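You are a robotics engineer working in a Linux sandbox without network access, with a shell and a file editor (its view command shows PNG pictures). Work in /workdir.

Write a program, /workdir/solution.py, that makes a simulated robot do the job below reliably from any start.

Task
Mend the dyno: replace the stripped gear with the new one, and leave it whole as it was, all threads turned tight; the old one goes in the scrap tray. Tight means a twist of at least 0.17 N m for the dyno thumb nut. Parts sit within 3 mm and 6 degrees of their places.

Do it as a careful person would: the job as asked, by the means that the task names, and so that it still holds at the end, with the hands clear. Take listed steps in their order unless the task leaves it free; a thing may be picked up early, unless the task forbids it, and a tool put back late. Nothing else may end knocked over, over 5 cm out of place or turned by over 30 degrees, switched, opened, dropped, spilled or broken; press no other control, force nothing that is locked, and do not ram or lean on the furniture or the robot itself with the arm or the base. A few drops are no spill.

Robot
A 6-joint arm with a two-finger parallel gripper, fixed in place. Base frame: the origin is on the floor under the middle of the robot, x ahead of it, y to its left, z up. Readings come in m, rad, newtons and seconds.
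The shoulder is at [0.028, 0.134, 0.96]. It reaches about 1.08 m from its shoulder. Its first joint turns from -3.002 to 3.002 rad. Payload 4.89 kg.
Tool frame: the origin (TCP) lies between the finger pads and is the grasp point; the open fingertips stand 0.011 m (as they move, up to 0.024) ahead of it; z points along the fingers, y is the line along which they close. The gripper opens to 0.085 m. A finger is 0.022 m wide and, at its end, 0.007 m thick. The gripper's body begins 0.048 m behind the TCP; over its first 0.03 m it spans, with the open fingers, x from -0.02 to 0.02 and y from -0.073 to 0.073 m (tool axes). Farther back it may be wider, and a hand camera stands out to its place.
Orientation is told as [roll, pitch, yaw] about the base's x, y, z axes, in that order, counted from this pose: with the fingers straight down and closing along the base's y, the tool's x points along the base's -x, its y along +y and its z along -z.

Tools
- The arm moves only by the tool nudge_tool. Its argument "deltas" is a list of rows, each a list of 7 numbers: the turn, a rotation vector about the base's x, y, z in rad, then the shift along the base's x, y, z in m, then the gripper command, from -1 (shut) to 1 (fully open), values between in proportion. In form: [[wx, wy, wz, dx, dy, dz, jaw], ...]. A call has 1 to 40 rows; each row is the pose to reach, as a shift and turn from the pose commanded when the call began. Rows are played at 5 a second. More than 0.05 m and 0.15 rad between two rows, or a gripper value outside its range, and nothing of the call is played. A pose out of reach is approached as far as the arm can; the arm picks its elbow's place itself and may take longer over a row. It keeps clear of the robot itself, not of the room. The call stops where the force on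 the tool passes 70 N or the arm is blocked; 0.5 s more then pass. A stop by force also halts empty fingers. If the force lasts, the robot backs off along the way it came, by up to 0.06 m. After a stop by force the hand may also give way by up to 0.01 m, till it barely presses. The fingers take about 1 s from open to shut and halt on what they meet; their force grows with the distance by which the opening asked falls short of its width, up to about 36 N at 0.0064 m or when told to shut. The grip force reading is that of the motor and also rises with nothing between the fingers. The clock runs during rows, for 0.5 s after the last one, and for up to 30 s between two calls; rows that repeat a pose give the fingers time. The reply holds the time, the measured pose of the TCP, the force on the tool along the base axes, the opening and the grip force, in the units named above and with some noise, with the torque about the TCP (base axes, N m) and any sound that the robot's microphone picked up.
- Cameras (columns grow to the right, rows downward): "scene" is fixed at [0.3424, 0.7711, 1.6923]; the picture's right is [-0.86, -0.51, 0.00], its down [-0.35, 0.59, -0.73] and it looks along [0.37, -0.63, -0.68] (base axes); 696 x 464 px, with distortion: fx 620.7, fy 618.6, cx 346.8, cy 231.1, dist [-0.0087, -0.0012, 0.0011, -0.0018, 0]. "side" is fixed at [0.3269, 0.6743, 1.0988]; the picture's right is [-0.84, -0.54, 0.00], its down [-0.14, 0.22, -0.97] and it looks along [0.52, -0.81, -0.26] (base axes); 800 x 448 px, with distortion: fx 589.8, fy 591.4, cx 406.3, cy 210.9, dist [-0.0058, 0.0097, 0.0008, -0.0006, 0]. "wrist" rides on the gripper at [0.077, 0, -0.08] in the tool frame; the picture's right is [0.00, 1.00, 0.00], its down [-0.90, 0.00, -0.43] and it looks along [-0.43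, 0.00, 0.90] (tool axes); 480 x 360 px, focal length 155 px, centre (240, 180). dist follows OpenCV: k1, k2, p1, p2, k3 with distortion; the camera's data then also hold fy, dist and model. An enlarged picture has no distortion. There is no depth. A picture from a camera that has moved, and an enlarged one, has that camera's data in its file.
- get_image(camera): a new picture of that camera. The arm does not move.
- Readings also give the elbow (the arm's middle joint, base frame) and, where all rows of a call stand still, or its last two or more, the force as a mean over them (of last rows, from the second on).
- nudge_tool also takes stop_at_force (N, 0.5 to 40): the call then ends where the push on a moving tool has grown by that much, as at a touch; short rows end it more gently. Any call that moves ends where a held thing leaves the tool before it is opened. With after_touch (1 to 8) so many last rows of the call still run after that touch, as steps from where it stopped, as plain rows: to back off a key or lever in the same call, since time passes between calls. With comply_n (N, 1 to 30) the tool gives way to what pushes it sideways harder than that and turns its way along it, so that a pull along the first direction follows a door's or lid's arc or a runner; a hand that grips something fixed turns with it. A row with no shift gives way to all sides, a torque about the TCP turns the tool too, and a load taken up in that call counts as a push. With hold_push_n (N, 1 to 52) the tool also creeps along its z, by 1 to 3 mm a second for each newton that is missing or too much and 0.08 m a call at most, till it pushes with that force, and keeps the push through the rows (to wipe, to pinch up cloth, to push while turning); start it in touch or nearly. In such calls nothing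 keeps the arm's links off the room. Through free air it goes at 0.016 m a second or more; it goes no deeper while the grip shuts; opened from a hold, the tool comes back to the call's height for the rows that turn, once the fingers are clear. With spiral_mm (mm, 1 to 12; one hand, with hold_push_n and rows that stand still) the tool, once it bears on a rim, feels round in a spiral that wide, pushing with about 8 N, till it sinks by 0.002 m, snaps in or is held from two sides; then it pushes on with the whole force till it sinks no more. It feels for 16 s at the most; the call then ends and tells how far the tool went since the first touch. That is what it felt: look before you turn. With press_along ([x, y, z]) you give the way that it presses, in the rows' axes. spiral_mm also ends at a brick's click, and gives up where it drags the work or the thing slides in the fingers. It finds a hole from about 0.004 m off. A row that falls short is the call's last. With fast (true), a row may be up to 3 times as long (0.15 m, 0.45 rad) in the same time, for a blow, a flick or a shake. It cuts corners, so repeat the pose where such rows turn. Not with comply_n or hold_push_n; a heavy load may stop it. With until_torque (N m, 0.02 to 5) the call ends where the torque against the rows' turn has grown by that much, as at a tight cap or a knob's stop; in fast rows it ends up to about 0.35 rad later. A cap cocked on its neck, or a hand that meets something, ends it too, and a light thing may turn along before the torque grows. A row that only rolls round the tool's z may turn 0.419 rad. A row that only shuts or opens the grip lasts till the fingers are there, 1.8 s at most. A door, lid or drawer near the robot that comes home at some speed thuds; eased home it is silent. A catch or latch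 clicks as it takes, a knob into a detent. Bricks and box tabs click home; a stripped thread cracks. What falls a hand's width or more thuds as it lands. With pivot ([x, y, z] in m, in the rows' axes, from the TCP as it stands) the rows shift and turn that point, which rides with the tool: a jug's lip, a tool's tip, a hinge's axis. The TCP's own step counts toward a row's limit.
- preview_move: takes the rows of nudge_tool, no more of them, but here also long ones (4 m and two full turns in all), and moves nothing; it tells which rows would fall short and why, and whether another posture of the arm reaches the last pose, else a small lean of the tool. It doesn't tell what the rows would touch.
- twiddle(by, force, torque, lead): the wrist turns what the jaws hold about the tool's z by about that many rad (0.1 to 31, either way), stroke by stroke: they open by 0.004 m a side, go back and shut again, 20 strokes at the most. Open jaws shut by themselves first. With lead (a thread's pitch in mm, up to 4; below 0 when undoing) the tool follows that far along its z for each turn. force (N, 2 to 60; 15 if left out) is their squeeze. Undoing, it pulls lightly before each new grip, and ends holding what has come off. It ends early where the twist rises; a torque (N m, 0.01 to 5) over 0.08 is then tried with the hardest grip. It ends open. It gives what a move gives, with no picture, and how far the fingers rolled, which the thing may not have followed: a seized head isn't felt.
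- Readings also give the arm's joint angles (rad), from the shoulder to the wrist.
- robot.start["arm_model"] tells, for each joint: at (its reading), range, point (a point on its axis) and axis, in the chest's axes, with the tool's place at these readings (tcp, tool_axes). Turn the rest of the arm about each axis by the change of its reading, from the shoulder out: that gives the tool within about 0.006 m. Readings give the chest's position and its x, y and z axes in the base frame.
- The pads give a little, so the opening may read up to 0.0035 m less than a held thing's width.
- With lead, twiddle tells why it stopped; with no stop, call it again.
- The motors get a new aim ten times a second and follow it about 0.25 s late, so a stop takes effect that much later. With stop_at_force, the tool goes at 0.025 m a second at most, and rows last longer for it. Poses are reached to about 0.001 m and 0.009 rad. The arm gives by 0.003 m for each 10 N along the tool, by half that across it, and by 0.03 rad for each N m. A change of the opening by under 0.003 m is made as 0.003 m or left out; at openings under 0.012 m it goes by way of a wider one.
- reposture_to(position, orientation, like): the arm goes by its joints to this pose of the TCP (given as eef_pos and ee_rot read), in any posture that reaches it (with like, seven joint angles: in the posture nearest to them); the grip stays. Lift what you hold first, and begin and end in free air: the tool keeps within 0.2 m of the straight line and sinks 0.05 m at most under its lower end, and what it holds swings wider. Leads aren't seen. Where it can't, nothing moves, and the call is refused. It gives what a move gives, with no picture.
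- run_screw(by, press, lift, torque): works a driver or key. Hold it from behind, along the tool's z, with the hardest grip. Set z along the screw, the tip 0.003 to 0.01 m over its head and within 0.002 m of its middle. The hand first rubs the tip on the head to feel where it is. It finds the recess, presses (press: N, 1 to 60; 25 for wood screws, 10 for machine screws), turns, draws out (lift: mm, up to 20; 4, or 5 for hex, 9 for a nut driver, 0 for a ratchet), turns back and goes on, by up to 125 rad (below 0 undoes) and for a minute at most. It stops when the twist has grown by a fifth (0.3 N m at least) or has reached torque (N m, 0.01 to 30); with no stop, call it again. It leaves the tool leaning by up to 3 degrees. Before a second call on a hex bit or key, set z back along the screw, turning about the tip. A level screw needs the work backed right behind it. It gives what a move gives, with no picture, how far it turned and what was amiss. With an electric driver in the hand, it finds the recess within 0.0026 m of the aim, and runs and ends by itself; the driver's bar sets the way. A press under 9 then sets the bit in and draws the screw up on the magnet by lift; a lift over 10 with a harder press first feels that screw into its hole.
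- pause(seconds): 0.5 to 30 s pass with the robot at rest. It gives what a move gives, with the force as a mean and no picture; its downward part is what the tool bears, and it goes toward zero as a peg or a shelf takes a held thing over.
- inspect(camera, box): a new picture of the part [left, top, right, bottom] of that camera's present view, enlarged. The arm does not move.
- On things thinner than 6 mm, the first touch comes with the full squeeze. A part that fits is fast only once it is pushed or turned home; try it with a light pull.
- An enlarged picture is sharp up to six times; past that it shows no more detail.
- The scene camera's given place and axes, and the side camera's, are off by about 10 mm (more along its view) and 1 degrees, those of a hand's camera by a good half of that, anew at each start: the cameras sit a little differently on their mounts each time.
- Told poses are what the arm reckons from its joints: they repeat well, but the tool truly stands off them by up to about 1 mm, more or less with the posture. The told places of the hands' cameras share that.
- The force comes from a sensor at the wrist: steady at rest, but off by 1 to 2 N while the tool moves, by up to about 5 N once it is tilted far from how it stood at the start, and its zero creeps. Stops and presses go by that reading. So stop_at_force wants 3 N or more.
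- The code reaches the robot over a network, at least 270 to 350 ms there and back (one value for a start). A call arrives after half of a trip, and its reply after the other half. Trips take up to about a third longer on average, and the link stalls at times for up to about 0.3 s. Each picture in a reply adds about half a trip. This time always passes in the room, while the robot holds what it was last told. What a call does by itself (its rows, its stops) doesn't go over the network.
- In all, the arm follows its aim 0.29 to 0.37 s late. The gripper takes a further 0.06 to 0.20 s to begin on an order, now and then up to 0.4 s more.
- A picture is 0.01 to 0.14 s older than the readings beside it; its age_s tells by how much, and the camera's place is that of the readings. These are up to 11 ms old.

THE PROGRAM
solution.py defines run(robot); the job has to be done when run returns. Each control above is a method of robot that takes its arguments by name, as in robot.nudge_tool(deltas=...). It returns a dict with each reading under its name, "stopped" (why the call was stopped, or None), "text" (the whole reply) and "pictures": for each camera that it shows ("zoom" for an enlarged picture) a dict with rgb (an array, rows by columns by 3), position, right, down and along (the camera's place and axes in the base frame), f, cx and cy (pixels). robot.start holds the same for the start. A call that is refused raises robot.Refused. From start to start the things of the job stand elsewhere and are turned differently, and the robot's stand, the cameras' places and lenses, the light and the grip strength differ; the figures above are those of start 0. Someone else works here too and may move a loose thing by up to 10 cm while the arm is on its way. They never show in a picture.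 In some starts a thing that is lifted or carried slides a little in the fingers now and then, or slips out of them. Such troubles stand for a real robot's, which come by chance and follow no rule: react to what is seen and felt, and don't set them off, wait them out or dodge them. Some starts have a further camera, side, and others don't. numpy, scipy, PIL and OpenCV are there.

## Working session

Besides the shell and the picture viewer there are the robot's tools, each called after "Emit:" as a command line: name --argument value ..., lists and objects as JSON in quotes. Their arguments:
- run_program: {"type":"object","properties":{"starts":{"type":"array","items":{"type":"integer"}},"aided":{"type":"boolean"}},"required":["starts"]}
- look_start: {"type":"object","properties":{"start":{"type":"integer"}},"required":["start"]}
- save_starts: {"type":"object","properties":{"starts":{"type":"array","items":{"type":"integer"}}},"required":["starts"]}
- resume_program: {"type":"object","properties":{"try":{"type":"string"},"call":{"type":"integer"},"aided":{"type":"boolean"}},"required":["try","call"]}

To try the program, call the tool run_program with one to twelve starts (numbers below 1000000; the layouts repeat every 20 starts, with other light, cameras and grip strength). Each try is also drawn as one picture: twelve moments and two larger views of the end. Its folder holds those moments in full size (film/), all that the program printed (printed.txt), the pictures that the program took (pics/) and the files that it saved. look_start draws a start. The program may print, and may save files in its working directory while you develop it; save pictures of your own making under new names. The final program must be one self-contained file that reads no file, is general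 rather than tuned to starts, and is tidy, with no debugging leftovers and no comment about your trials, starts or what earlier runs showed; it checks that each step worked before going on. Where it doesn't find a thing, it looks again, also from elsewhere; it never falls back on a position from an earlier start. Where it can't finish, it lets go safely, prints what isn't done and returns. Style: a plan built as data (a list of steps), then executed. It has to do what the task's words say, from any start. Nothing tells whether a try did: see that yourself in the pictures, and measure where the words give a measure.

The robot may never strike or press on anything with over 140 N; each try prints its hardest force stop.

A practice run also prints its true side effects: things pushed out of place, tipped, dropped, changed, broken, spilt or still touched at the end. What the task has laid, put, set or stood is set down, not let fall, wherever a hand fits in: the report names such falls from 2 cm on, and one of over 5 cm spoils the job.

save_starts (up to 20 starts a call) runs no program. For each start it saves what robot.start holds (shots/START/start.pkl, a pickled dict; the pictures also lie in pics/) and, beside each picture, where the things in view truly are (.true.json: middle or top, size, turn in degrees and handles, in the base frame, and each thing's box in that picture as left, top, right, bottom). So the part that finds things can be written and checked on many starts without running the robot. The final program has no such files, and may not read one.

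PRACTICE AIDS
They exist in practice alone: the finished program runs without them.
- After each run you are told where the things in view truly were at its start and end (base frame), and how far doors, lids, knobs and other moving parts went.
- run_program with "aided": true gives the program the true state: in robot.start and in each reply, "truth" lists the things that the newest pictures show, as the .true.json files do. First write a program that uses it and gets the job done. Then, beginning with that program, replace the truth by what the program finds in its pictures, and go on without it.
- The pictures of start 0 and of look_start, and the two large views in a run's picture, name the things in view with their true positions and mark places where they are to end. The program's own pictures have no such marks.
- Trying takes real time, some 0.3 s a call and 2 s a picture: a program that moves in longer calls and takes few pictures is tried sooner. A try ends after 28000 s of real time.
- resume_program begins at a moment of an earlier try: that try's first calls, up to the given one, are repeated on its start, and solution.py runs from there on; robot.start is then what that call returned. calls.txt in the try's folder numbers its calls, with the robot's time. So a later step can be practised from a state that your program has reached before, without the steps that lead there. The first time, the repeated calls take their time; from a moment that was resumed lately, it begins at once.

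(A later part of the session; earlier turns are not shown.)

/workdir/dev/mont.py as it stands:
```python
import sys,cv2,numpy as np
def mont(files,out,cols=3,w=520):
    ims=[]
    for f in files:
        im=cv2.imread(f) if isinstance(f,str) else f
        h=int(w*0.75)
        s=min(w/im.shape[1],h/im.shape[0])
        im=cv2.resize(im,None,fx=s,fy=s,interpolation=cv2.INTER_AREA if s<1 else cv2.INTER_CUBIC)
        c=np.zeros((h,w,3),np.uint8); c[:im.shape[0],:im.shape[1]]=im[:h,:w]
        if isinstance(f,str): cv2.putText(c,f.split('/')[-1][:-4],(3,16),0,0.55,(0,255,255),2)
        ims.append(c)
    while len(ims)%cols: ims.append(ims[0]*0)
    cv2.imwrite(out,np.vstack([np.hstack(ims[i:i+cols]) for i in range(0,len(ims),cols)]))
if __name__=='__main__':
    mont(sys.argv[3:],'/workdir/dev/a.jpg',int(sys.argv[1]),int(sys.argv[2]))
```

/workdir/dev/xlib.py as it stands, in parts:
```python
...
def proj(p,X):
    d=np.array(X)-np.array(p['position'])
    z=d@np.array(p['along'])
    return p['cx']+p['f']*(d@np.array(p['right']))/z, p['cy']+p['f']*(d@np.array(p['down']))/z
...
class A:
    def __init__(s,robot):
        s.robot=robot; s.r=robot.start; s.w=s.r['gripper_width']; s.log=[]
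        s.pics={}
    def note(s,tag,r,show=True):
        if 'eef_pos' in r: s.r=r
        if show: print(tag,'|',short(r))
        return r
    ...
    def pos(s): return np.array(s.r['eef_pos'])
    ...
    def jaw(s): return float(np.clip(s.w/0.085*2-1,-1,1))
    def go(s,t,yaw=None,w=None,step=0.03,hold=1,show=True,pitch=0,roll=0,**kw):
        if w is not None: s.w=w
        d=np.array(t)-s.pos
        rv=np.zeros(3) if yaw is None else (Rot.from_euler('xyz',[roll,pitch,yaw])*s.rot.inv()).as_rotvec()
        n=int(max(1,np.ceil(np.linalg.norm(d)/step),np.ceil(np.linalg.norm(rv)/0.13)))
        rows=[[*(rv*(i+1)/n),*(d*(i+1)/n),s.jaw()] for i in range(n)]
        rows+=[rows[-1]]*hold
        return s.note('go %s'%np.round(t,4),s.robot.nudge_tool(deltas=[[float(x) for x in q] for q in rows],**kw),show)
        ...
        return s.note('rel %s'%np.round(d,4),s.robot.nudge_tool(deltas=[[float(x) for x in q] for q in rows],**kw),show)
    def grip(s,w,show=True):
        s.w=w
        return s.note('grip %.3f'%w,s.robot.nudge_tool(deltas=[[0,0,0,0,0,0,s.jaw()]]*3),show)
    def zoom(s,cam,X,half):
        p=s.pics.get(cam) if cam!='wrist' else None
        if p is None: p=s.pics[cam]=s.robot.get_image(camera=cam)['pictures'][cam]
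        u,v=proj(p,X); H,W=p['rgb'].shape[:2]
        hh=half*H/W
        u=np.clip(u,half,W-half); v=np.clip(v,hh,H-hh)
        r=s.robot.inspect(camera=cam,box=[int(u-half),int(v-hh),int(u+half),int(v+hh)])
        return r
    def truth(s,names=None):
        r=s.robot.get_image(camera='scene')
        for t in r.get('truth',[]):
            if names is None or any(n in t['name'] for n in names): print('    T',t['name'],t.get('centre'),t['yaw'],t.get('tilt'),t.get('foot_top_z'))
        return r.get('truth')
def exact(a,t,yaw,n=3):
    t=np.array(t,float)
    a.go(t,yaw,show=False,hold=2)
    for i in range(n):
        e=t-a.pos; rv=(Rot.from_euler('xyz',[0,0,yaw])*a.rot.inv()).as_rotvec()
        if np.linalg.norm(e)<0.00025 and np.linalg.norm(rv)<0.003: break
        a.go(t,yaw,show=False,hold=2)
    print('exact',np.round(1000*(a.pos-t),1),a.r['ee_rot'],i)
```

Emit:
resume_program --try "007_start0" --call 214 --aided true

```text
start 0: the program ran to its end; ended at 1002 s after 57 calls; force stops 0; side effects: dyno idler is still touched; picture: runs/008_start0/film.png
truly, at the start (base frame, m): new gear middle [0.727, 0.253, 0.749], turned 157.0 degrees; brass flywheel middle [0.815, 0.075, 0.792], turned -90.0 degrees; bearing bridge middle [0.815, 0.095, 0.807], turned -90.0 degrees; dyno thumb nut middle [0.815, 0.16, 0.818], turned -90.0 degrees; dyno thumb nut middle [0.815, 0.03, 0.818], turned -90.0 degrees; stripped gear middle [0.815, 0.109, 0.792], turned -90.0 degrees; scrap tray inside top [0.828, -0.211, 0.744], turned -75.0 degrees
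truly, at the end (base frame, m): new gear middle [0.814, 0.108, 0.822], turned 158.0 degrees; brass flywheel middle [0.72, -0.05, 0.749], turned -90.0 degrees; bearing bridge middle [0.671, 0.095, 0.744], turned -90.0 degrees; dyno thumb nut middle [0.72, 0.16, 0.746], turned -90.0 degrees; dyno thumb nut middle [0.72, 0.03, 0.746], turned -132.0 degrees; stripped gear middle [0.828, -0.225, 0.755], turned 90.0 degrees; scrap tray inside top [0.828, -0.211, 0.744], turned -75.0 degrees; dyno leaflet middle [0.992, 0.038, 0.883], turned -88.0 degrees; scrap tray middle [0.828, -0.211, 0.754], turned -75.0 degrees
 1.1 -0.1] [-0.005, 0.004, 0.003]
1 -1 [-0.3  1.1 -0.1] [-0.005, 0.004, 0.003]
1 -1 [-0.3  1.1 -0.1] [-0.005, 0.004, 0.003]
1 -1 [-0.3  1.1 -0.1] [-0.005, 0.004, 0.003]
1 -1 [-0.5  0.  -0.2] [-0.005, 0.004, 0.003]
1 -1 [-0.6  0.1 -0.2] [-0.005, 0.004, 0.003]
rel [ 0.     0.    -0.035] | t:932.0 p:[0.8147,0.1091,0.8408] rot:[0.0,-0.004,0.003] F:[-1.9,-1.2,-0.1] T:[0.11,-0.08,0.02] w:0.0141 ff:36.0 stopped in row 9:TOUCH
spiral | t:936.0 p:[0.8143,0.1093,0.8154] rot:[0.005,-0.003,-0.004] F:[-0.3,-0.9,1.5] mF:[-2.1,-1.17,3.31] T:[0.11,-0.08,0.04] w:0.0141 ff:35.6 the tool went since the first touch:[-0.0005,-0.0001,-0.0258] stopped in row 3:it sank and bears again,or is held from two sides; the commanded pose is now the measured one
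    T new gear [0.815, 0.109, 0.793] 157.0 0 [0.783, 0.802]
rel [ 0.     0.    -0.035] | t:944.3 p:[0.817,0.1091,0.8428] rot:[0.002,0.003,0.004] F:[-0.7,-0.9,0.3] T:[0.14,-0.13,0.03] w:0.0141 ff:35.8 stopped in row 7:TOUCH
spiral | t:950.8 p:[0.8144,0.1087,0.8152] rot:[0.004,-0.002,0.005] F:[-0.5,-0.3,1.0] mF:[-1.27,-0.65,5.1] T:[0.05,-0.12,0.03] w:0.0141 ff:35.8 the tool went since the first touch:[-0.0026,-0.0005,-0.0274] stopped in row 3:it sank and bears again,or is held from two sides; the commanded pose is now the measured one
    T new gear [0.815, 0.109, 0.793] 157.0 0 [0.783, 0.802]
rel [ 0.     0.    -0.035] | t:958.9 p:[0.8133,0.1069,0.8429] rot:[0.004,0.004,-0.002] F:[-0.8,-0.8,0.4] T:[0.14,-0.15,0.02] w:0.0141 ff:35.9 stopped in row 7:TOUCH
spiral | t:964.2 p:[0.8141,0.109,0.8152] rot:[0.003,-0.007,-0.002] F:[-0.7,-1.2,1.4] mF:[-0.97,-0.24,4.4] T:[0.17,-0.12,0.03] w:0.0141 ff:35.5 the tool went since the first touch:[0.0008,0.002,-0.0275] stopped in row 3:it sank and bears again,or is held from two sides; the commanded pose is now the measured one
    T new gear [0.815, 0.109, 0.793] 157.0 0 [0.783, 0.802]
rel [ 0.     0.    -0.035] | t:978.1 p:[0.8147,0.1093,0.8153] rot:[-0.002,0.0,-0.002] F:[-5.8,-3.7,9.8] T:[0.13,-0.03,0.02] w:0.0141 ff:35.7
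    T new gear [0.815, 0.109, 0.793] 157.0 0 [0.783, 0.802]
rel [ 0.     0.    -0.035] | t:986.2 p:[0.8151,0.109,0.8412] rot:[0.0,0.002,-0.002] F:[-1.1,-0.8,0.3] T:[0.14,-0.12,0.02] w:0.0141 ff:35.5 stopped in row 13:TOUCH
    T new gear [0.816, 0.109, 0.818] 157.0 1 [0.808, 0.828]
rel [ 0.     0.    -0.035] | t:998.1 p:[0.8144,0.1089,0.8154] rot:[0.0,-0.005,0.007] F:[0.0,1.0,10.6] T:[0.14,-0.13,0.03] w:0.0141 ff:35.7
    T new gear [0.815, 0.109, 0.793] 158.0 0 [0.783, 0.802]
```

```bash
cd /workdir; R=$(ls -d runs/* | tail -1); head -26 $R/printed.txt;  python3 dev/mont.py 3 400 $(ls $R/pics/*zoom.png | tail -3); tail -3 $R/calls.txt
```

```text
rel [0.   0.   0.04] | t:888.4 p:[0.8146,0.109,0.855] rot:[-0.005,0.004,0.003] F:[-0.6,-0.5,-0.9] mF:[-0.67,-0.62,-0.87] T:[0.08,-0.09,0.02] w:0.0141 ff:35.8
pause [-0.4  0.   0. ] [-0.005, 0.004, 0.003]
pause [-0.4  0.   0. ] [-0.005, 0.004, 0.003]
pause [-0.4  0.   0. ] [-0.005, 0.004, 0.003]
0 +1 [-0.4  0.   0. ] [-0.005, 0.004, 0.003]
0 +1 [ 0.8 -0.3 -0.1] [-0.005, 0.004, 0.003]
0 +1 [ 0.7 -0.2 -0.1] [-0.005, 0.004, 0.003]
0 +1 [ 0.7 -0.2  0. ] [-0.005, 0.004, 0.003]
0 +1 [ 0.8 -0.2  0. ] [-0.005, 0.004, 0.003]
0 -1 [ 0.7 -0.2  0. ] [-0.005, 0.004, 0.003]
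0 -1 [ 0.7 -0.2  0. ] [-0.005, 0.004, 0.003]
0 -1 [ 0.7 -0.2  0. ] [-0.005, 0.004, 0.003]
0 -1 [-0.5  0.2 -0.2] [-0.005, 0.004, 0.003]
0 -1 [-0.5  0.1 -0.2] [-0.005, 0.004, 0.003]
1 +1 [-0.5  0.1 -0.2] [-0.005, 0.004, 0.003]
1 +1 [-0.5  0.1 -0.2] [-0.005, 0.004, 0.003]
1 +1 [-0.5  0.1 -0.2] [-0.005, 0.004, 0.003]
1 +1 [-0.3  1.1 -0.1] [-0.005, 0.004, 0.003]
1 +1 [-0.3  1.1 -0.1] [-0.005, 0.004, 0.003]
1 -1 [-0.3  1.1 -0.1] [-0.005, 0.004, 0.003]
1 -1 [-0.3  1.1 -0.1] [-0.005, 0.004, 0.003]
1 -1 [-0.3  1.1 -0.1] [-0.005, 0.004, 0.003]
1 -1 [-0.5  0.  -0.2] [-0.005, 0.004, 0.003]
1 -1 [-0.6  0.1 -0.2] [-0.005, 0.004, 0.003]
rel [ 0.     0.    -0.035] | t:932.0 p:[0.8147,0.1091,0.8408] rot:[0.0,-0.004,0.003] F:[-1.9,-1.2,-0.1] T:[0.11,-0.08,0.02] w:0.0141 ff:36.0 stopped in row 9:TOUCH
spiral | t:936.0 p:[0.8143,0.1093,0.8154] rot:[0.005,-0.003,-0.004] F:[-0.3,-0.9,1.5] mF:[-2.1,-1.17,3.31] T:[0.11,-0.08,0.04] w:0.0141 ff:35.6 the tool went since the first touch:[-0.0005,-0.0001,-0.0258] stopped in row 3:it sank and bears again,or is held from two sides; the commanded pose is now the measured one
269 998.1 s nudge_tool
270 998.5 s get_image
271 1001.3 s nudge_tool
```

```bash
cd /workdir; python3 - <<'EOF'
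s=open('dev/xlib.py').read()
i=s.index("    def go(s"); j=s.index("    def grip(s")
s=s[:i]+'''    def sync(s): s.c=s.pos; s.cr=s.rot
    def go(s,t,yaw=None,w=None,step=0.03,hold=1,show=True,pitch=0,roll=0,**kw):
        if w is not None: s.w=w
        t=np.array(t,float); d=t-s.c
        R=s.cr if yaw is None else Rot.from_euler('xyz',[roll,pitch,yaw])
        rv=(R*s.cr.inv()).as_rotvec()
        n=int(max(1,np.ceil(np.linalg.norm(d)/step),np.ceil(np.linalg.norm(rv)/0.13)))
        rows=[[*(rv*(i+1)/n),*(d*(i+1)/n),s.jaw()] for i in range(n)]
        rows+=[rows[-1]]*hold
        r=s.note('go %s'%np.round(t,4),s.robot.nudge_tool(deltas=[[float(x) for x in q] for q in rows],**kw),show)
        if r['stopped']:
            if 'measured one' in r['stopped']: s.sync()
            else:
                u=d/np.linalg.norm(d); s.c=s.c+u*((s.pos-s.c)@u)
        else: s.c=t; s.cr=R
        return r
    def rel(s,d,step=0.03,hold=0,show=True,**kw):
        return s.go(s.c+d,None,step=step,hold=hold,show=show,**kw)
    def err(s,tag=''): print(tag,'err',np.round(1000*(s.pos-s.c),1),np.round(1000*(s.rot*s.cr.inv()).as_rotvec()))
    def spiral(s,n=8,mm=4):
        r=s.note('spiral',s.robot.nudge_tool(deltas=[[0,0,0,0,0,0,s.jaw()]]*3,hold_push_n=n,spiral_mm=mm)); s.sync(); return r
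    def twiddle(s,**kw):
        r=s.note('twiddle %s'%kw,s.robot.twiddle(**kw)); s.sync(); s.w=r['gripper_width'] if r['finger_force']<5 else 0; return r
'''+s[j:]
s=s.replace("        s.pics={}","        s.pics={}; s.sync()")
s=s[:s.index("def exact")]
open('dev/xlib.py','w').write(s)
EOF
cat > dev/x6.py <<'EOF'
def run(robot):
    a=A(robot); a.w=0.0
    H=np.pi/2
    a.spiral(5,1)
    a.grip(0.03)
    a.go([0.815,0.109,0.87],show=False); a.err()
    rng=np.random.default_rng(0)
    for i in range(8):
        t=np.array([0.75,0.1,0.88])+rng.uniform(-0.03,0.03,3)
        a.go(t,rng.uniform(-0.5,0.5),show=False); a.err('far ')
        a.rel([0,0,-0.003],show=False); a.err('   down3')
        a.rel([0,0,-0.01],step=0.001,show=False); a.err('      down10')
    a.go([0.72,-0.05,0.85],H,w=0.065,show=False)
    a.go([0.72,-0.05,0.7717],H,show=False);a.err()
    a.grip(0)
    a.go([0.72,-0.05,0.87],H,show=False)
    a.go([0.815,0.075,0.87],H,show=False)
    for off in ([0,0],[0,0.002],[0.002,0]):
        a.go([0.815+off[0],0.075+off[1],0.846],H,show=False)
        a.rel([0,0,-0.035],step=0.001,stop_at_force=4)
        a.spiral()
        a.truth(['fly'])
        if off!=[0.002,0]: a.go([a.pos[0],a.pos[1],0.85],None,show=False,step=0.005)
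    a.zoom('side',[0.815,0.095,0.80],67)
    a.grip(0.065)
    a.go([0.815,0.075,0.87],H,show=False)
    a.truth(['fly','new'])
    a.go([0.671,0.095,0.87],H,w=0.04,show=False)
    a.go([0.671,0.095,0.7648],H,show=False);a.err()
    a.grip(0)
    a.go([0.671,0.095,0.87],H,show=False)
    a.zoom('wrist',a.pos-[0,0,0.018],100)
    a.go([0.815,0.095,0.87],H,show=False)
    for off in ([0,0,0],[0,0.002,0],[0.002,0,0],[0,0,0.02]):
        a.go([0.815+off[0],0.095+off[1],0.854],H+off[2],show=False); a.err()
        a.rel([0,0,-0.03],step=0.001,stop_at_force=4)
        a.truth(['bridge'])
        a.spiral()
        a.truth(['bridge'])
        a.zoom('side',[0.815,0.095,0.81],67)
        a.go([a.pos[0],a.pos[1],0.86],None,show=False,step=0.005)
EOF
cat dev/xlib.py dev/x6.py > solution.py
```

```text
(no output)
```

Emit:
resume_program --try "008_start0" --call 270 --aided true

```text
start 0: the program ran to its end; ended at 1222 s after 86 calls; force stops 0; side effects: dyno bridge is still touched; picture: runs/009_start0/film.png
truly, at the start (base frame, m): new gear middle [0.727, 0.253, 0.749], turned 157.0 degrees; brass flywheel middle [0.815, 0.075, 0.792], turned -90.0 degrees; bearing bridge middle [0.815, 0.095, 0.807], turned -90.0 degrees; dyno thumb nut middle [0.815, 0.16, 0.818], turned -90.0 degrees; dyno thumb nut middle [0.815, 0.03, 0.818], turned -90.0 degrees; stripped gear middle [0.815, 0.109, 0.792], turned -90.0 degrees; scrap tray inside top [0.828, -0.211, 0.744], turned -75.0 degrees
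truly, at the end (base frame, m): new gear middle [0.815, 0.109, 0.792], turned 159.0 degrees; brass flywheel middle [0.815, 0.075, 0.792], turned -89.0 degrees; bearing bridge middle [0.815, 0.096, 0.841], turned -90.0 degrees; dyno thumb nut middle [0.72, 0.16, 0.746], turned -90.0 degrees; dyno thumb nut middle [0.72, 0.03, 0.746], turned -132.0 degrees; stripped gear middle [0.828, -0.225, 0.755], turned 90.0 degrees; scrap tray inside top [0.828, -0.211, 0.744], turned -75.0 degrees; dyno leaflet middle [0.992, 0.038, 0.883], turned -88.0 degrees; scrap tray middle [0.828, -0.211, 0.754], turned -75.0 degrees
3,-1.17,0.57] T:[0.25,-0.13,0.03] w:0.024 ff:36.1
 err [0.2 0.  0.5] [-2. -2.  2.]
go [0.815 0.095 0.824] | t:1155.8 p:[0.8154,0.095,0.828] rot:[-0.002,0.002,1.573] F:[-0.2,-1.4,0.5] T:[0.26,-0.09,0.02] w:0.024 ff:35.7 stopped in row 31:TOUCH
    T bearing bridge [0.815, 0.095, 0.808] -90.0 0 [0.803, 0.812]
spiral | t:1174.0 p:[0.8153,0.0931,0.8271] rot:[0.009,0.005,1.597] F:[-7.4,-3.1,5.1] mF:[-0.4,-0.73,6.04] T:[0.13,-0.05,-0.79] w:0.0243 ff:35.6 the tool went since the first touch:[-0.0003,-0.0017,-0.001]
    T bearing bridge [0.815, 0.094, 0.808] -89.0 1 [0.803, 0.812]
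 err [ 1.5  0.9 -2.9] [ 2. -2. 24.]
go [0.815 0.097 0.824] | t:1181.6 p:[0.8163,0.0977,0.8491] rot:[-0.002,0.003,1.594] F:[-0.6,-0.9,0.5] T:[0.17,-0.09,0.02] w:0.024 ff:36.0 stopped in row 6:TOUCH
    T bearing bridge [0.817, 0.099, 0.83] -89.0 0 [0.825, 0.834]
spiral | t:1189.8 p:[0.8158,0.0968,0.8376] rot:[0.016,0.124,1.585] F:[-0.9,-1.2,1.1] mF:[-1.27,-0.43,6.42] T:[0.23,-0.13,0.01] w:0.024 ff:35.3 the tool went since the first touch:[-0.001,-0.0011,-0.0114] stopped in row 3:it sank and bears again,or is held from two sides; the commanded pose is now the measured one
    T bearing bridge [0.815, 0.096, 0.818] -89.0 9 [0.803, 0.834]
 err [ 0.1 -0.3 -0.2] [2. 4. 2.]
go [0.817 0.095 0.824] | t:1197.4 p:[0.8168,0.0953,0.8494] rot:[0.003,-0.003,1.574] F:[-1.3,-1.3,0.7] T:[0.25,-0.08,0.07] w:0.024 ff:35.6 stopped in row 8:TOUCH
    T bearing bridge [0.817, 0.097, 0.83] -90.0 2 [0.824, 0.836]
spiral | t:1203.6 p:[0.8148,0.0934,0.8263] rot:[-0.005,0.017,1.561] F:[-0.3,-0.6,0.8] mF:[-2.1,-0.72,4.26] T:[0.07,-0.1,0.03] w:0.024 ff:35.2 the tool went since the first touch:[-0.0018,-0.0014,-0.0223] stopped in row 3:it sank and bears again,or is held from two sides; the commanded pose is now the measured one
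    T bearing bridge [0.815, 0.094, 0.808] -91.0 0 [0.803, 0.812]
 err [0.7 0.  0.1] [-2.  3. -5.]
go [0.815 0.095 0.824] | t:1211.8 p:[0.8151,0.0947,0.8474] rot:[0.005,0.01,1.583] F:[-1.1,-0.6,0.1] T:[0.06,-0.13,0.0] w:0.024 ff:35.8 stopped in row 10:TOUCH
    T bearing bridge [0.815, 0.096, 0.829] -89.0 1 [0.824, 0.835]
spiral | t:1217.6 p:[0.8154,0.0946,0.8264] rot:[-0.007,0.015,1.574] F:[-0.3,-1.4,1.0] mF:[-2.93,-1.9,2.46] T:[0.17,-0.1,0.05] w:0.024 ff:35.8 the tool went since the first touch:[0.0002,0.0002,-0.0056] stopped in row 3:it sank and bears again,or is held from two sides; the commanded pose is now the measured one
    T bearing bridge [0.815, 0.096, 0.808] -90.0 0 [0.803, 0.812]
```

```bash
cd /workdir; R=$(ls -d runs/* | tail -1); head -42 $R/printed.txt | cut -c1-200;  python3 dev/mont.py 3 480 $(ls $R/pics/*zoom.png | tail -6); tail -3 $R/calls.txt
```

```text
spiral | t:1015.9 p:[0.8144,0.1084,0.8152] rot:[0.004,-0.004,0.024] F:[2.2,4.5,4.1] mF:[2.02,0.84,4.95] T:[0.15,-0.18,0.03] w:0.0141 ff:35.8 the tool went since the first touch:[0.0002,-0.0002,0.0]
grip 0.030 | t:1018.4 p:[0.8144,0.1085,0.8152] rot:[0.005,-0.004,0.024] F:[-0.5,-0.8,-0.1] mF:[-0.53,-0.47,0.09] T:[0.13,-0.08,0.03] w:0.0301 ff:0.0
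 err [-1.5 -2.2 -2. ] [  1.   1. -17.]
far  err [-1.  -2.2 -2.1] [ -1.   6. -20.]
   down3 err [-1.  -1.9 -1.9] [ -1.   6. -20.]
      down10 err [-0.8 -2.  -2. ] [ -1.   6. -20.]
far  err [-1.6 -2.1 -1.5] [ -6.   3. -25.]
   down3 err [-1.7 -1.9 -1.8] [ -6.   3. -25.]
      down10 err [-1.7 -2.2 -1.6] [ -6.   3. -25.]
far  err [-1.5 -2.5 -2.4] [ -3.   4. -21.]
   down3 err [-1.2 -2.1 -2.2] [ -3.   4. -20.]
      down10 err [-1.3 -2.3 -2. ] [ -3.   4. -20.]
far  err [-1.2 -1.7 -1.7] [ -4.   4. -22.]
   down3 err [-0.9 -1.7 -0.5] [ -4.   4. -22.]
      down10 err [-1.2 -1.7 -1.9] [ -4.   4. -22.]
far  err [-1.1 -2.  -2.1] [ -4.   2. -24.]
   down3 err [-1.3 -2.1 -2. ] [ -4.   2. -24.]
      down10 err [-0.8 -2.2 -1.7] [ -4.   2. -24.]
far  err [-1.2 -2.2 -2.2] [ -5.   1. -20.]
   down3 err [-1.4 -2.1 -2. ] [ -5.   3. -22.]
      down10 err [-1.2 -2.  -1.6] [ -5.   3. -22.]
far  err [-1.3 -1.8 -1.6] [ -8.  -0. -25.]
   down3 err [-1.6 -2.1 -1.4] [ -8.  -0. -25.]
      down10 err [-1.7 -1.9 -2.4] [ -8.  -0. -25.]
far  err [-0.8 -1.8 -2. ] [ -1.   7. -22.]
   down3 err [-1.  -2.1 -1.8] [ -1.   7. -20.]
      down10 err [-1.2 -1.9 -1.4] [ -1.   7. -20.]
 err [-1.3 -1.7 -1.5] [ -2.  -2. -23.]
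grip 0.000 | t:1083.0 p:[0.7186,-0.052,0.7706] rot:[-0.002,0.002,1.548] F:[-0.6,-1.0,2.8] mF:[-0.22,-0.98,1.74] T:[0.19,-0.06,0.02] w:0.0474 ff:35.1
go [0.815 0.075 0.811] | t:1091.8 p:[0.8144,0.0729,0.8392] rot:[-0.003,0.004,1.548] F:[0.2,-1.1,-1.8] T:[0.17,-0.07,0.02] w:0.0474 ff:35.1 stopped in row 9:TOUCH
spiral | t:1100.2 p:[0.8151,0.0729,0.8136] rot:[0.0,0.004,1.548] F:[-0.9,-1.3,0.7] mF:[2.43,-0.97,2.86] T:[0.2,-0.13,0.03] w:0.0474 ff:35.9 the tool went since the first touch:[0.0006,0.0001,0.0] stop
    T brass flywheel [0.815, 0.075, 0.793] -90.0 0 [0.783, 0.802]
go [0.815 0.077 0.811] | t:1107.8 p:[0.8155,0.0767,0.841] rot:[0.002,0.005,1.565] F:[-0.8,-1.5,-1.6] T:[0.23,-0.12,0.02] w:0.0474 ff:35.9 stopped in row 9:TOUCH
spiral | t:1114.6 p:[0.8147,0.0731,0.8133] rot:[-0.002,0.002,1.571] F:[-0.8,-1.2,-1.9] mF:[-0.69,-1.51,3.75] T:[0.18,-0.14,0.03] w:0.0474 ff:35.4 the tool went since the first touch:[-0.0008,-0.0038,-
    T brass flywheel [0.815, 0.075, 0.793] -89.0 0 [0.783, 0.802]
go [0.817 0.075 0.811] | t:1122.2 p:[0.8176,0.0747,0.841] rot:[-0.002,0.002,1.573] F:[-0.5,-0.6,-1.6] T:[0.09,-0.08,0.02] w:0.0474 ff:34.9 stopped in row 9:TOUCH
spiral | t:1128.8 p:[0.8152,0.0729,0.8132] rot:[-0.002,0.002,1.573] F:[-0.5,-1.5,0.4] mF:[-1.38,-1.3,3.58] T:[0.21,-0.07,0.03] w:0.0474 ff:35.8 the tool went since the first touch:[-0.0026,-0.0017,-0.
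    T brass flywheel [0.815, 0.075, 0.793] -89.0 0 [0.783, 0.802]
grip 0.065 | t:1132.8 p:[0.8152,0.0729,0.8132] rot:[-0.002,0.002,1.573] F:[-0.7,-1.4,0.3] mF:[-0.6,-1.38,0.35] T:[0.21,-0.12,0.03] w:0.0656 ff:0.0
    T new gear [0.815, 0.109, 0.792] 159.0 0 [0.783, 0.802]
    T brass flywheel [0.815, 0.075, 0.792] -89.0 0 [0.783, 0.802]
 err [-0.1 -0.3 -0.4] [-2. -0.  2.]
354 1218.0 s get_image
355 1218.6 s inspect
356 1221.4 s nudge_tool
```

View /workdir/dev/a.jpg

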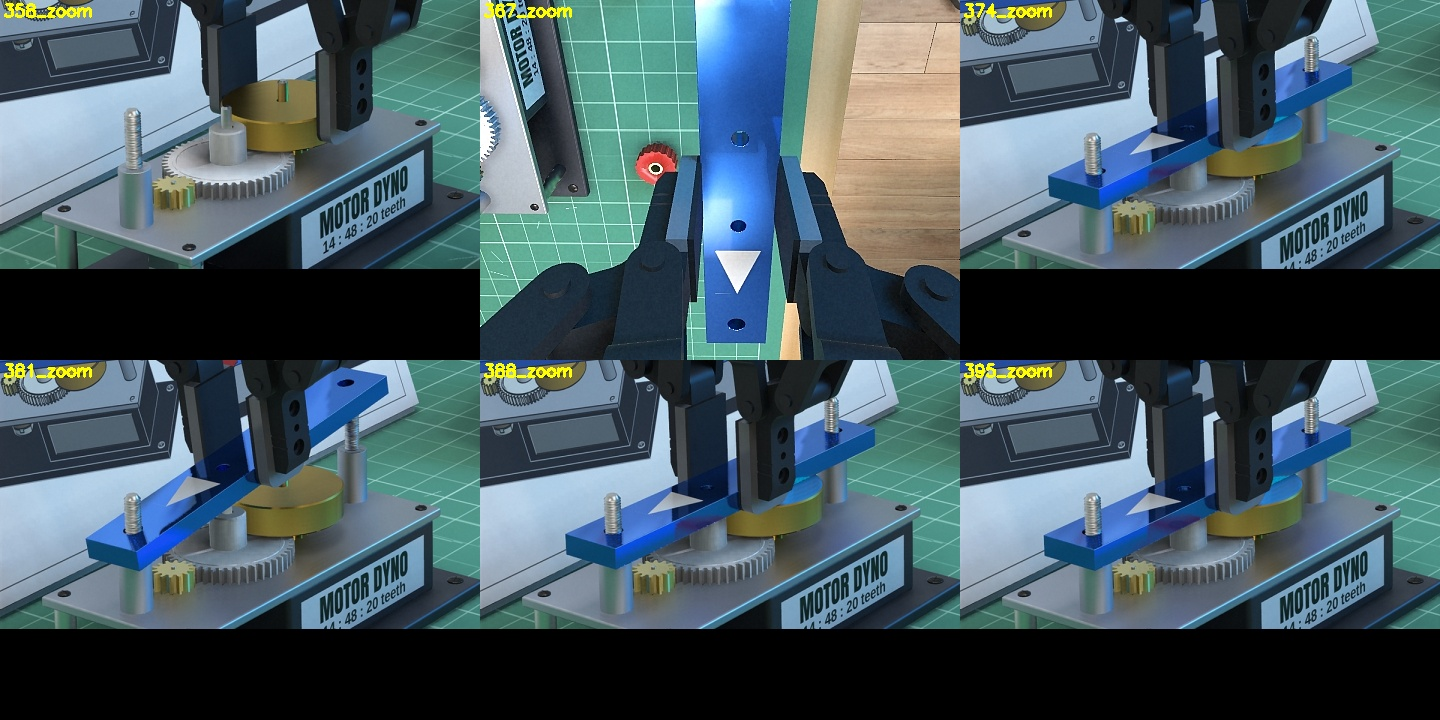

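```bash
cd /workdir; cat > dev/x7.py <<'EOF'
def run(robot):
    a=A(robot); a.w=0.0
    H=np.pi/2
    a.grip(0.04)
    a.rel([0,0,0.04],show=False); a.sync()
    a.truth(['bridge'])
    for y,off in ((0.16,[0,0]),(0.03,[0.0015,0.001])):
        a.go([0.72,y,0.87],0,w=0.04,show=False)
        a.go([0.72,y,0.7655],0,show=False); a.err()
        a.grip(0)
        a.go([0.72,y,0.87],0,show=False)
        a.zoom('wrist',a.pos-[0,0,0.018],40)
        a.go([0.815+off[0],y+off[1],0.87],0,show=False)
        a.go([0.815+off[0],y+off[1],0.854],0,show=False)
        a.rel([0,0,-0.02],step=0.001,stop_at_force=4)
        a.truth(['nut'])
        a.zoom('side',[0.815,y,0.82],67)
        if a.pos[2]>0.846:
            a.spiral(); a.truth(['nut'])
        for i in range(9):
            r=a.twiddle(by=6.28,lead=1.0,torque=0.28,force=15)
            a.truth(['nut'])
            if i==0: a.zoom('side',[0.815,y,0.82],67)
            if r['stopped']: break
        a.zoom('side',[0.815,y,0.82],67)
        a.rel([0,0,0.04],show=False); a.sync()
EOF
cat dev/xlib.py dev/x7.py > solution.py
```

```text
(no output)
```

Emit:
resume_program --try "009_start0" --call 355 --aided true

```text
start 0: the program ran to its end; ended at 1676 s after 62 calls; force stops 0; side effects: none; picture: runs/010_start0/film.png
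truly, at the start (base frame, m): new gear middle [0.727, 0.253, 0.749], turned 157.0 degrees; brass flywheel middle [0.815, 0.075, 0.792], turned -90.0 degrees; bearing bridge middle [0.815, 0.095, 0.807], turned -90.0 degrees; dyno thumb nut middle [0.815, 0.16, 0.818], turned -90.0 degrees; dyno thumb nut middle [0.815, 0.03, 0.818], turned -90.0 degrees; stripped gear middle [0.815, 0.109, 0.792], turned -90.0 degrees; scrap tray inside top [0.828, -0.211, 0.744], turned -75.0 degrees
truly, at the end (base frame, m): new gear middle [0.815, 0.109, 0.792], turned 159.0 degrees; brass flywheel middle [0.815, 0.075, 0.792], turned -89.0 degrees; bearing bridge middle [0.816, 0.096, 0.807], turned -90.0 degrees; dyno thumb nut middle [0.815, 0.16, 0.818], turned -110.0 degrees; dyno thumb nut middle [0.815, 0.03, 0.818], turned -153.0 degrees; stripped gear middle [0.828, -0.225, 0.755], turned 90.0 degrees; scrap tray inside top [0.828, -0.211, 0.744], turned -75.0 degrees; dyno leaflet middle [0.992, 0.038, 0.883], turned -88.0 degrees; scrap tray middle [0.828, -0.211, 0.754], turned -75.0 degrees
 rot:[0.008,-0.026,-0.014] F:[-1.1,-0.5,-0.4] mF:[-0.98,-0.48,-0.43] T:[0.09,-0.16,0.01] w:0.0384 ff:0.1 fingers rolled:6.283 strokes:4
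    T dyno thumb nut [0.815, 0.16, 0.818] -110.0 0 [0.811, 0.824]
    T dyno thumb nut [0.815, 0.03, 0.823] -131.0 0 [0.816, 0.829]
twiddle {'by': 6.28, 'lead': 1.0, 'torque': 0.28, 'force': 15} | t:1534.4 p:[0.8147,0.0296,0.8409] rot:[0.025,-0.021,-0.007] F:[-1.0,-0.5,-0.5] mF:[-1.33,-0.52,-0.48] T:[0.08,-0.18,0.01] w:0.0384 ff:0.1 fingers rolled:6.283 strokes:4
    T dyno thumb nut [0.815, 0.16, 0.818] -110.0 0 [0.811, 0.824]
    T dyno thumb nut [0.815, 0.03, 0.822] -129.0 0 [0.815, 0.828]
twiddle {'by': 6.28, 'lead': 1.0, 'torque': 0.28, 'force': 15} | t:1565.1 p:[0.8146,0.0293,0.8405] rot:[0.038,-0.016,0.002] F:[-1.2,-0.5,-0.1] mF:[-1.23,-0.41,0.0] T:[0.09,-0.19,0.0] w:0.0384 ff:0.1 fingers rolled:6.283 strokes:4
    T dyno thumb nut [0.815, 0.16, 0.818] -110.0 0 [0.811, 0.824]
    T dyno thumb nut [0.815, 0.03, 0.821] -125.0 0 [0.814, 0.827]
twiddle {'by': 6.28, 'lead': 1.0, 'torque': 0.28, 'force': 15} | t:1597.4 p:[0.8144,0.0293,0.8401] rot:[0.037,-0.017,0.002] F:[-1.4,-0.5,-0.1] mF:[-1.28,-0.08,-0.16] T:[0.09,-0.23,0.01] w:0.0381 ff:0.0 fingers rolled:6.283 strokes:4
    T dyno thumb nut [0.815, 0.16, 0.818] -110.0 0 [0.811, 0.824]
    T dyno thumb nut [0.815, 0.03, 0.82] -121.0 0 [0.813, 0.826]
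twiddle {'by': 6.28, 'lead': 1.0, 'torque': 0.28, 'force': 15} | t:1628.2 p:[0.814,0.0292,0.8393] rot:[0.051,-0.021,0.01] F:[-1.2,-0.3,-0.2] mF:[-1.08,-0.22,-0.11] T:[0.06,-0.19,0.01] w:0.0381 ff:0.2 fingers rolled:6.283 strokes:4
    T dyno thumb nut [0.815, 0.16, 0.818] -110.0 0 [0.811, 0.824]
    T dyno thumb nut [0.815, 0.03, 0.819] -120.0 0 [0.812, 0.825]
twiddle {'by': 6.28, 'lead': 1.0, 'torque': 0.28, 'force': 15} | t:1658.8 p:[0.8142,0.0286,0.8388] rot:[0.063,-0.012,0.01] F:[-0.8,0.3,-0.1] mF:[-1.08,0.23,-0.1] T:[-0.05,-0.13,0.01] w:0.0381 ff:0.0 fingers rolled:6.283 strokes:4
    T dyno thumb nut [0.815, 0.16, 0.818] -110.0 0 [0.811, 0.824]
    T dyno thumb nut [0.815, 0.03, 0.818] -120.0 0 [0.811, 0.824]
twiddle {'by': 6.28, 'lead': 1.0, 'torque': 0.28, 'force': 15} | t:1673.6 p:[0.8143,0.0291,0.839] rot:[0.047,0.019,-0.57] F:[-1.3,-0.2,0.3] mF:[-1.23,-0.15,0.21] T:[0.04,-0.19,0.0] w:0.0381 ff:0.0 fingers rolled:0.314 strokes:2 stopped:the twist at the wrist rose to the T asked for
    T dyno thumb nut [0.815, 0.16, 0.818] -110.0 0 [0.811, 0.824]
    T dyno thumb nut [0.815, 0.03, 0.818] -153.0 0 [0.811, 0.824]
```

```bash
cd /workdir; R=$(ls -d runs/* | tail -1); cat $R/printed.txt | sed "s/{'by.*force': 15}//; s/T dyno thumb nut/N/" | cut -c1-330 | head -36;  python3 dev/mont.py 4 400 $(ls $R/pics/*zoom.png | tail -8); tail -3 $R/calls.txt
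```

```text
grip 0.040 | t:1220.8 p:[0.8154,0.0944,0.8263] rot:[-0.007,0.016,1.574] F:[-1.0,-0.9,0.1] mF:[-0.77,-0.96,0.3] T:[0.15,-0.17,0.03] w:0.04 ff:0.0
    T bearing bridge [0.816, 0.096, 0.807] -90.0 0 [0.803, 0.811]
 err [ 0.5 -0.2  0.4] [-2.  0. -2.]
grip 0.000 | t:1230.9 p:[0.7204,0.1598,0.766] rot:[-0.002,0.0,-0.002] F:[-0.9,-0.8,0.1] mF:[-0.88,-0.92,0.3] T:[0.14,-0.13,0.03] w:0.025 ff:36.1
go [0.815 0.16  0.834] | t:1241.3 p:[0.8155,0.1601,0.8435] rot:[-0.002,0.0,-0.002] F:[-0.6,-1.0,0.3] T:[0.12,-0.16,0.03] w:0.025 ff:36.1 stopped in row 13:TOUCH
    N [0.815, 0.16, 0.824] -90.0 0 [0.817, 0.83]
    N [0.72, 0.03, 0.746] -132.0 0 [0.74, 0.753]
twiddle  | t:1273.7 p:[0.8148,0.1598,0.8435] rot:[0.003,-0.007,0.0] F:[-0.8,-0.3,0.1] mF:[-0.8,-0.24,0.09] T:[0.06,-0.12,0.02] w:0.0381 ff:0.1 fingers rolled:6.283 strokes:4
    N [0.815, 0.16, 0.823] -90.0 0 [0.816, 0.829]
    N [0.72, 0.03, 0.746] -132.0 0 [0.74, 0.753]
twiddle  | t:1305.2 p:[0.8149,0.16,0.8428] rot:[0.007,-0.011,0.005] F:[-0.9,-0.7,0.1] mF:[-0.93,-0.74,0.15] T:[0.12,-0.16,0.01] w:0.0381 ff:0.0 fingers rolled:6.283 strokes:4
    N [0.815, 0.16, 0.822] -89.0 0 [0.815, 0.828]
    N [0.72, 0.03, 0.746] -132.0 0 [0.74, 0.753]
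twiddle  | t:1336.2 p:[0.8148,0.1599,0.8425] rot:[0.011,-0.018,0.009] F:[-0.9,-0.9,0.1] mF:[-0.94,-1.02,0.0] T:[0.14,-0.17,0.02] w:0.0381 ff:0.1 fingers rolled:6.283 strokes:4
    N [0.815, 0.16, 0.821] -89.0 0 [0.814, 0.827]
    N [0.72, 0.03, 0.746] -132.0 0 [0.74, 0.753]
twiddle  | t:1367.2 p:[0.8144,0.1596,0.8419] rot:[0.028,-0.018,0.015] F:[-1.3,-0.8,0.4] mF:[-1.14,-0.64,0.16] T:[0.13,-0.2,0.02] w:0.0381 ff:0.0 fingers rolled:6.283 strokes:4
    N [0.815, 0.16, 0.82] -89.0 0 [0.813, 0.826]
    N [0.72, 0.03, 0.746] -132.0 0 [0.74, 0.753]
twiddle  | t:1398.6 p:[0.8148,0.1593,0.8414] rot:[0.04,-0.014,0.016] F:[-0.9,-0.6,-0.3] mF:[-0.96,-0.47,-0.24] T:[0.11,-0.15,0.01] w:0.0381 ff:0.2 fingers rolled:6.283 strokes:4
    N [0.815, 0.16, 0.819] -89.0 0 [0.812, 0.825]
    N [0.72, 0.03, 0.746] -132.0 0 [0.74, 0.753]
twiddle  | t:1431.5 p:[0.8145,0.1591,0.8408] rot:[0.04,-0.014,0.023] F:[-1.5,-0.5,-0.1] mF:[-1.46,-0.39,-0.2] T:[0.11,-0.22,0.01] w:0.0381 ff:0.1 fingers rolled:6.283 strokes:4
    N [0.815, 0.16, 0.818] -89.0 0 [0.811, 0.824]
    N [0.72, 0.03, 0.746] -132.0 0 [0.74, 0.753]
twiddle  | t:1446.0 p:[0.8144,0.1593,0.8409] rot:[0.035,-0.005,-0.337] F:[-1.1,-0.4,-0.3] mF:[-1.12,-0.48,-0.16] T:[0.08,-0.16,0.01] w:0.0381 ff:0.0 fingers rolled:0.14 strokes:2 stopped:the twist at the wrist rose to the T asked for
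    N [0.815, 0.16, 0.818] -110.0 0 [0.811, 0.824]
    N [0.72, 0.03, 0.746] -132.0 0 [0.74, 0.753]
 err [ 0.6 -0.4 -0.4] [ 3. -3. -5.]
grip 0.000 | t:1455.7 p:[0.7206,0.0296,0.7653] rot:[0.003,-0.003,-0.005] F:[-1.0,-0.8,0.3] mF:[-1.09,-0.76,0.2] T:[0.12,-0.16,0.02] w:0.0256 ff:36.1
go [0.8165 0.031  0.834 ] | t:1465.0 p:[0.8165,0.0306,0.8489] rot:[0.003,-0.003,-0.005] F:[-2.1,-1.1,-0.4] T:[0.07,-0.19,0.03] w:0.0256 ff:35.9 stopped in row 9:TOUCH
    N [0.815, 0.16, 0.818] -110.0 0 [0.811, 0.824]
    N [0.816, 0.031, 0.83] -132.0 1 [0.824, 0.837]
spiral | t:1472.3 p:[0.8159,0.03,0.8428] rot:[0.004,-0.017,-0.014] F:[-0.6,-0.3,1.0] mF:[-2.41,-1.64,6.7] T:[0.06,-0.21,0.02] w:0.0256 ff:36.0 the tool went since the first touch:[-0.0004,0.0,0.0] stopped in row 3:it sank and bears again,or is held from two sides; the commanded pose is now the measured one
    N [0.815, 0.16, 0.818] -110.0 0 [0.811, 0.824]
    N [0.815, 0.03, 0.824] -132.0 0 [0.817, 0.83]
415 1674.0 s get_image
416 1674.6 s inspect
417 1676.2 s nudge_tool
```

View /workdir/dev/a.jpg

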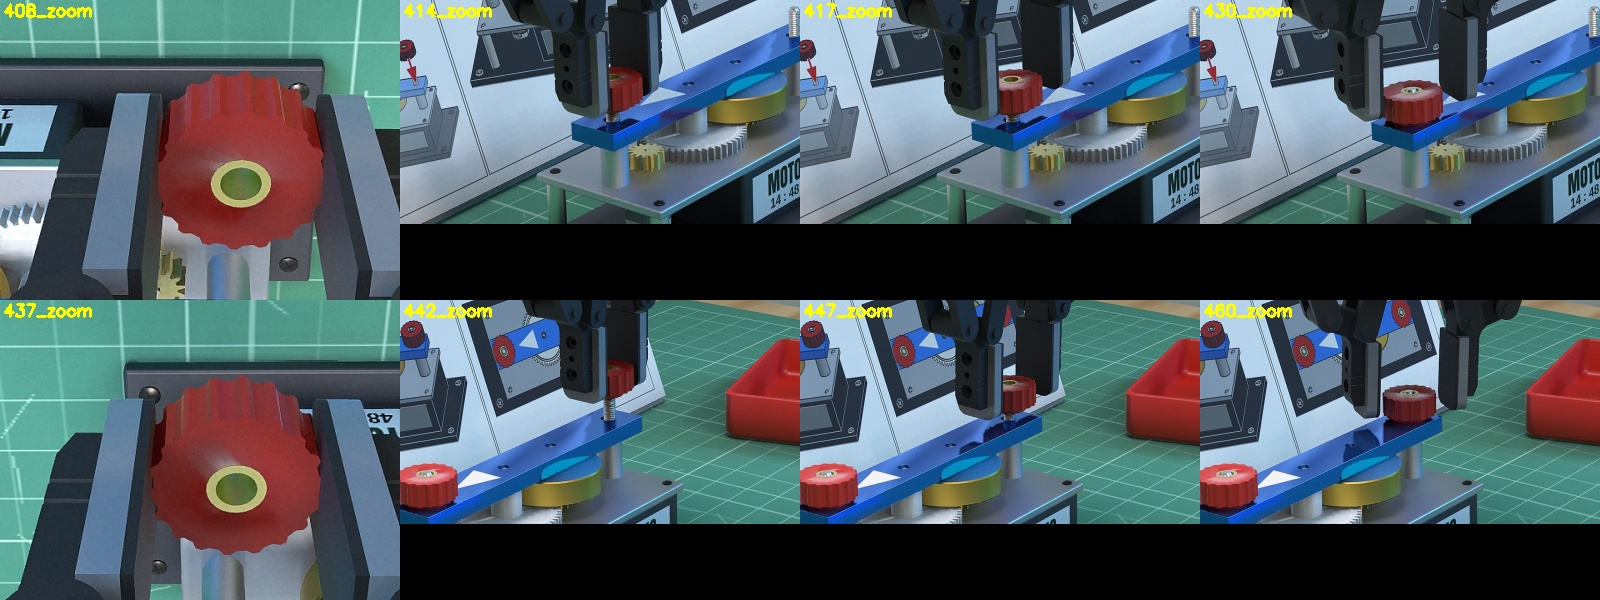

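```bash
cd /workdir; cat > dev/x8.py <<'EOF'
def run(robot):
    a=A(robot); a.w=0.04
    for y,sg in ((0.03,1),(0.16,-1)):
        a.go([0.815,y,0.88],0,w=0.04,show=False)
        a.go([0.815,y,0.838],0,show=False)
        t0=np.mean([robot.pause(seconds=0.5)['torque'][2] for i in range(3)])
        a.grip(0,show=False)
        for i in range(10 if sg>0 else 34):
            step=0.02 if i<12 else 0.06
            a.cr=Rot.from_euler('z',sg*step)*a.cr
            r=robot.nudge_tool(deltas=[[0,0,sg*step,0,0,0,-1]]*3); a.r=r
            tr=[t['yaw'] for t in robot.get_image(camera='side')['truth'] if 'nut' in t['name'] and abs(t['centre'][1]-y)<0.01]
            print(sg,r['ee_rot'][2],round(r['torque'][2]-t0,3),tr,[l for l in r['text'].split('\n') if 'sound' in l or 'heard' in l or 'stop' in l])
        a.grip(0.04,show=False); a.rel([0,0,0.04],show=False)
EOF
cat dev/xlib.py dev/x8.py > solution.py
```

```text
(no output)
```

Emit:
resume_program --try "010_start0" --call 417 --aided true

```text
start 0: the program ran to its end; ended at 1807 s after 104 calls; force stops 0; side effects: none; picture: runs/011_start0/film.png
truly, at the start (base frame, m): new gear middle [0.727, 0.253, 0.749], turned 157.0 degrees; brass flywheel middle [0.815, 0.075, 0.792], turned -90.0 degrees; bearing bridge middle [0.815, 0.095, 0.807], turned -90.0 degrees; dyno thumb nut middle [0.815, 0.16, 0.818], turned -90.0 degrees; dyno thumb nut middle [0.815, 0.03, 0.818], turned -90.0 degrees; stripped gear middle [0.815, 0.109, 0.792], turned -90.0 degrees; scrap tray inside top [0.828, -0.211, 0.744], turned -75.0 degrees
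truly, at the end (base frame, m): new gear middle [0.815, 0.109, 0.792], turned 159.0 degrees; brass flywheel middle [0.815, 0.075, 0.792], turned -89.0 degrees; bearing bridge middle [0.816, 0.096, 0.807], turned -90.0 degrees; dyno thumb nut middle [0.815, 0.16, 0.818], turned -130.0 degrees; dyno thumb nut middle [0.815, 0.03, 0.818], turned -141.0 degrees; stripped gear middle [0.828, -0.225, 0.755], turned 90.0 degrees; scrap tray inside top [0.828, -0.211, 0.744], turned -75.0 degrees; dyno leaflet middle [0.992, 0.038, 0.883], turned -88.0 degrees; scrap tray middle [0.828, -0.211, 0.754], turned -75.0 degrees
1 0.009 -0.227 [-153.0] []
1 0.037 -0.127 [-151.0] []
1 0.052 -0.167 [-150.0] []
1 0.07 -0.077 [-149.0] []
1 0.098 -0.117 [-147.0] []
1 0.113 -0.127 [-146.0] []
1 0.135 -0.127 [-145.0] []
1 0.153 -0.077 [-144.0] []
1 0.173 -0.127 [-143.0] []
1 0.195 -0.057 [-142.0] []
-1 -0.017 0.25 [-110.0] []
-1 -0.037 0.21 [-111.0] []
-1 -0.052 0.18 [-112.0] []
-1 -0.075 0.19 [-112.0] []
-1 -0.094 0.23 [-113.0] []
-1 -0.114 0.22 [-114.0] []
-1 -0.138 0.17 [-114.0] []
-1 -0.154 0.22 [-115.0] []
-1 -0.178 0.2 [-115.0] []
-1 -0.194 0.2 [-115.0] []
-1 -0.221 0.1 [-116.0] []
-1 -0.236 0.12 [-116.0] []
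-1 -0.3 0.0 [-116.0] []
-1 -0.356 0.14 [-116.0] []
-1 -0.415 0.16 [-116.0] []
-1 -0.475 0.2 [-117.0] []
-1 -0.534 0.2 [-119.0] []
-1 -0.59 0.35 [-121.0] []
-1 -0.653 0.35 [-124.0] []
-1 -0.708 0.44 [-126.0] []
-1 -0.773 0.29 [-127.0] []
-1 -0.831 0.29 [-127.0] []
-1 -0.895 0.27 [-127.0] []
-1 -0.955 0.24 [-128.0] []
-1 -1.017 0.08 [-128.0] []
-1 -1.079 0.16 [-128.0] []
-1 -1.138 0.06 [-128.0] []
-1 -1.196 0.23 [-128.0] []
-1 -1.252 0.34 [-129.0] []
-1 -1.311 0.3 [-129.0] []
-1 -1.37 0.35 [-130.0] []
-1 -1.433 0.24 [-130.0] []
-1 -1.496 0.21 [-130.0] []
-1 -1.557 0.16 [-130.0] []
```

```bash
cd /workdir; cat > dev/x9.py <<'EOF'
def run(robot):
    a=A(robot); a.w=0.085
    H=np.pi/2
    T={t['name']:np.array(t.get('centre',t.get('top'))) for t in robot.start['truth']}
    D=T['bearing bridge'].copy(); D[2]=0.74
    data={'T':T,'views':[],'wide':[],'start':robot.start['pictures']}
    def wide():
        r=robot.get_image(camera='wrist'); p=r['pictures']['wrist']; p['eef']=r['eef_pos']; p['rot']=r['ee_rot']; return p
    a.go([D[0]-0.12,D[1],1.06],0,show=False)
    for dy in (0.0,-0.2,0.2):
        a.go([D[0]-0.08,D[1]+dy,1.0],0,show=False); data['wide'].append(wide())
    for (x,y,h,yaw) in ((-0.01,0,0.15,0),(-0.02,0.04,0.19,H/2),(0,0.06,0.17,H),(-0.04,0,0.22,0),(-0.02,-0.04,0.19,-H/2),(0,-0.06,0.17,-H)):
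        a.go(D+[x,y,h],yaw,show=False)
        p=wide()
        pts=np.array([proj(p,D+[sx*0.05,sy*0.10,z]) for sx in (-1,1) for sy in (-1,1) for z in (0.0,0.06)])
        lo=np.clip(pts.min(0),0,[480,360]); hi=np.clip(pts.max(0),0,[480,360])
        r=robot.inspect(camera='wrist',box=[int(lo[0]),int(lo[1]),int(hi[0]),int(hi[1])])
        z=r['pictures']['zoom']; z['wide']=p
        data['views'].append(z)
    G=T['new gear']
    a.go([G[0],G[1],0.9],0,show=False)
    a.go([G[0],G[1],0.83],0,w=0.06,show=False)
    data['gear']=a.zoom('wrist',G,40)['pictures']['zoom']
    a.go([G[0],G[1],0.9],0,show=False)
    G=T['scrap tray inside'] if 'scrap tray inside' in T else T['scrap tray']
    a.go([G[0]-0.03,G[1],0.9],0,w=0.014,show=False)
    data['tray']=wide()
    a.go([D[0]-0.1,D[1]-0.06,0.9],0,w=0.0,show=False)
    a.go([D[0]-0.1,D[1]-0.06,0.78],0,show=False)
    a.rel([0,0,-0.03],step=0.001,stop_at_force=4)
    data['touch']=a.pos
    a.rel([0,0,0.03],show=False)
    pickle.dump(data,open('data.pkl','wb'))
EOF
cat dev/xlib.py dev/x9.py > solution.py
```

```text
(no output)
```

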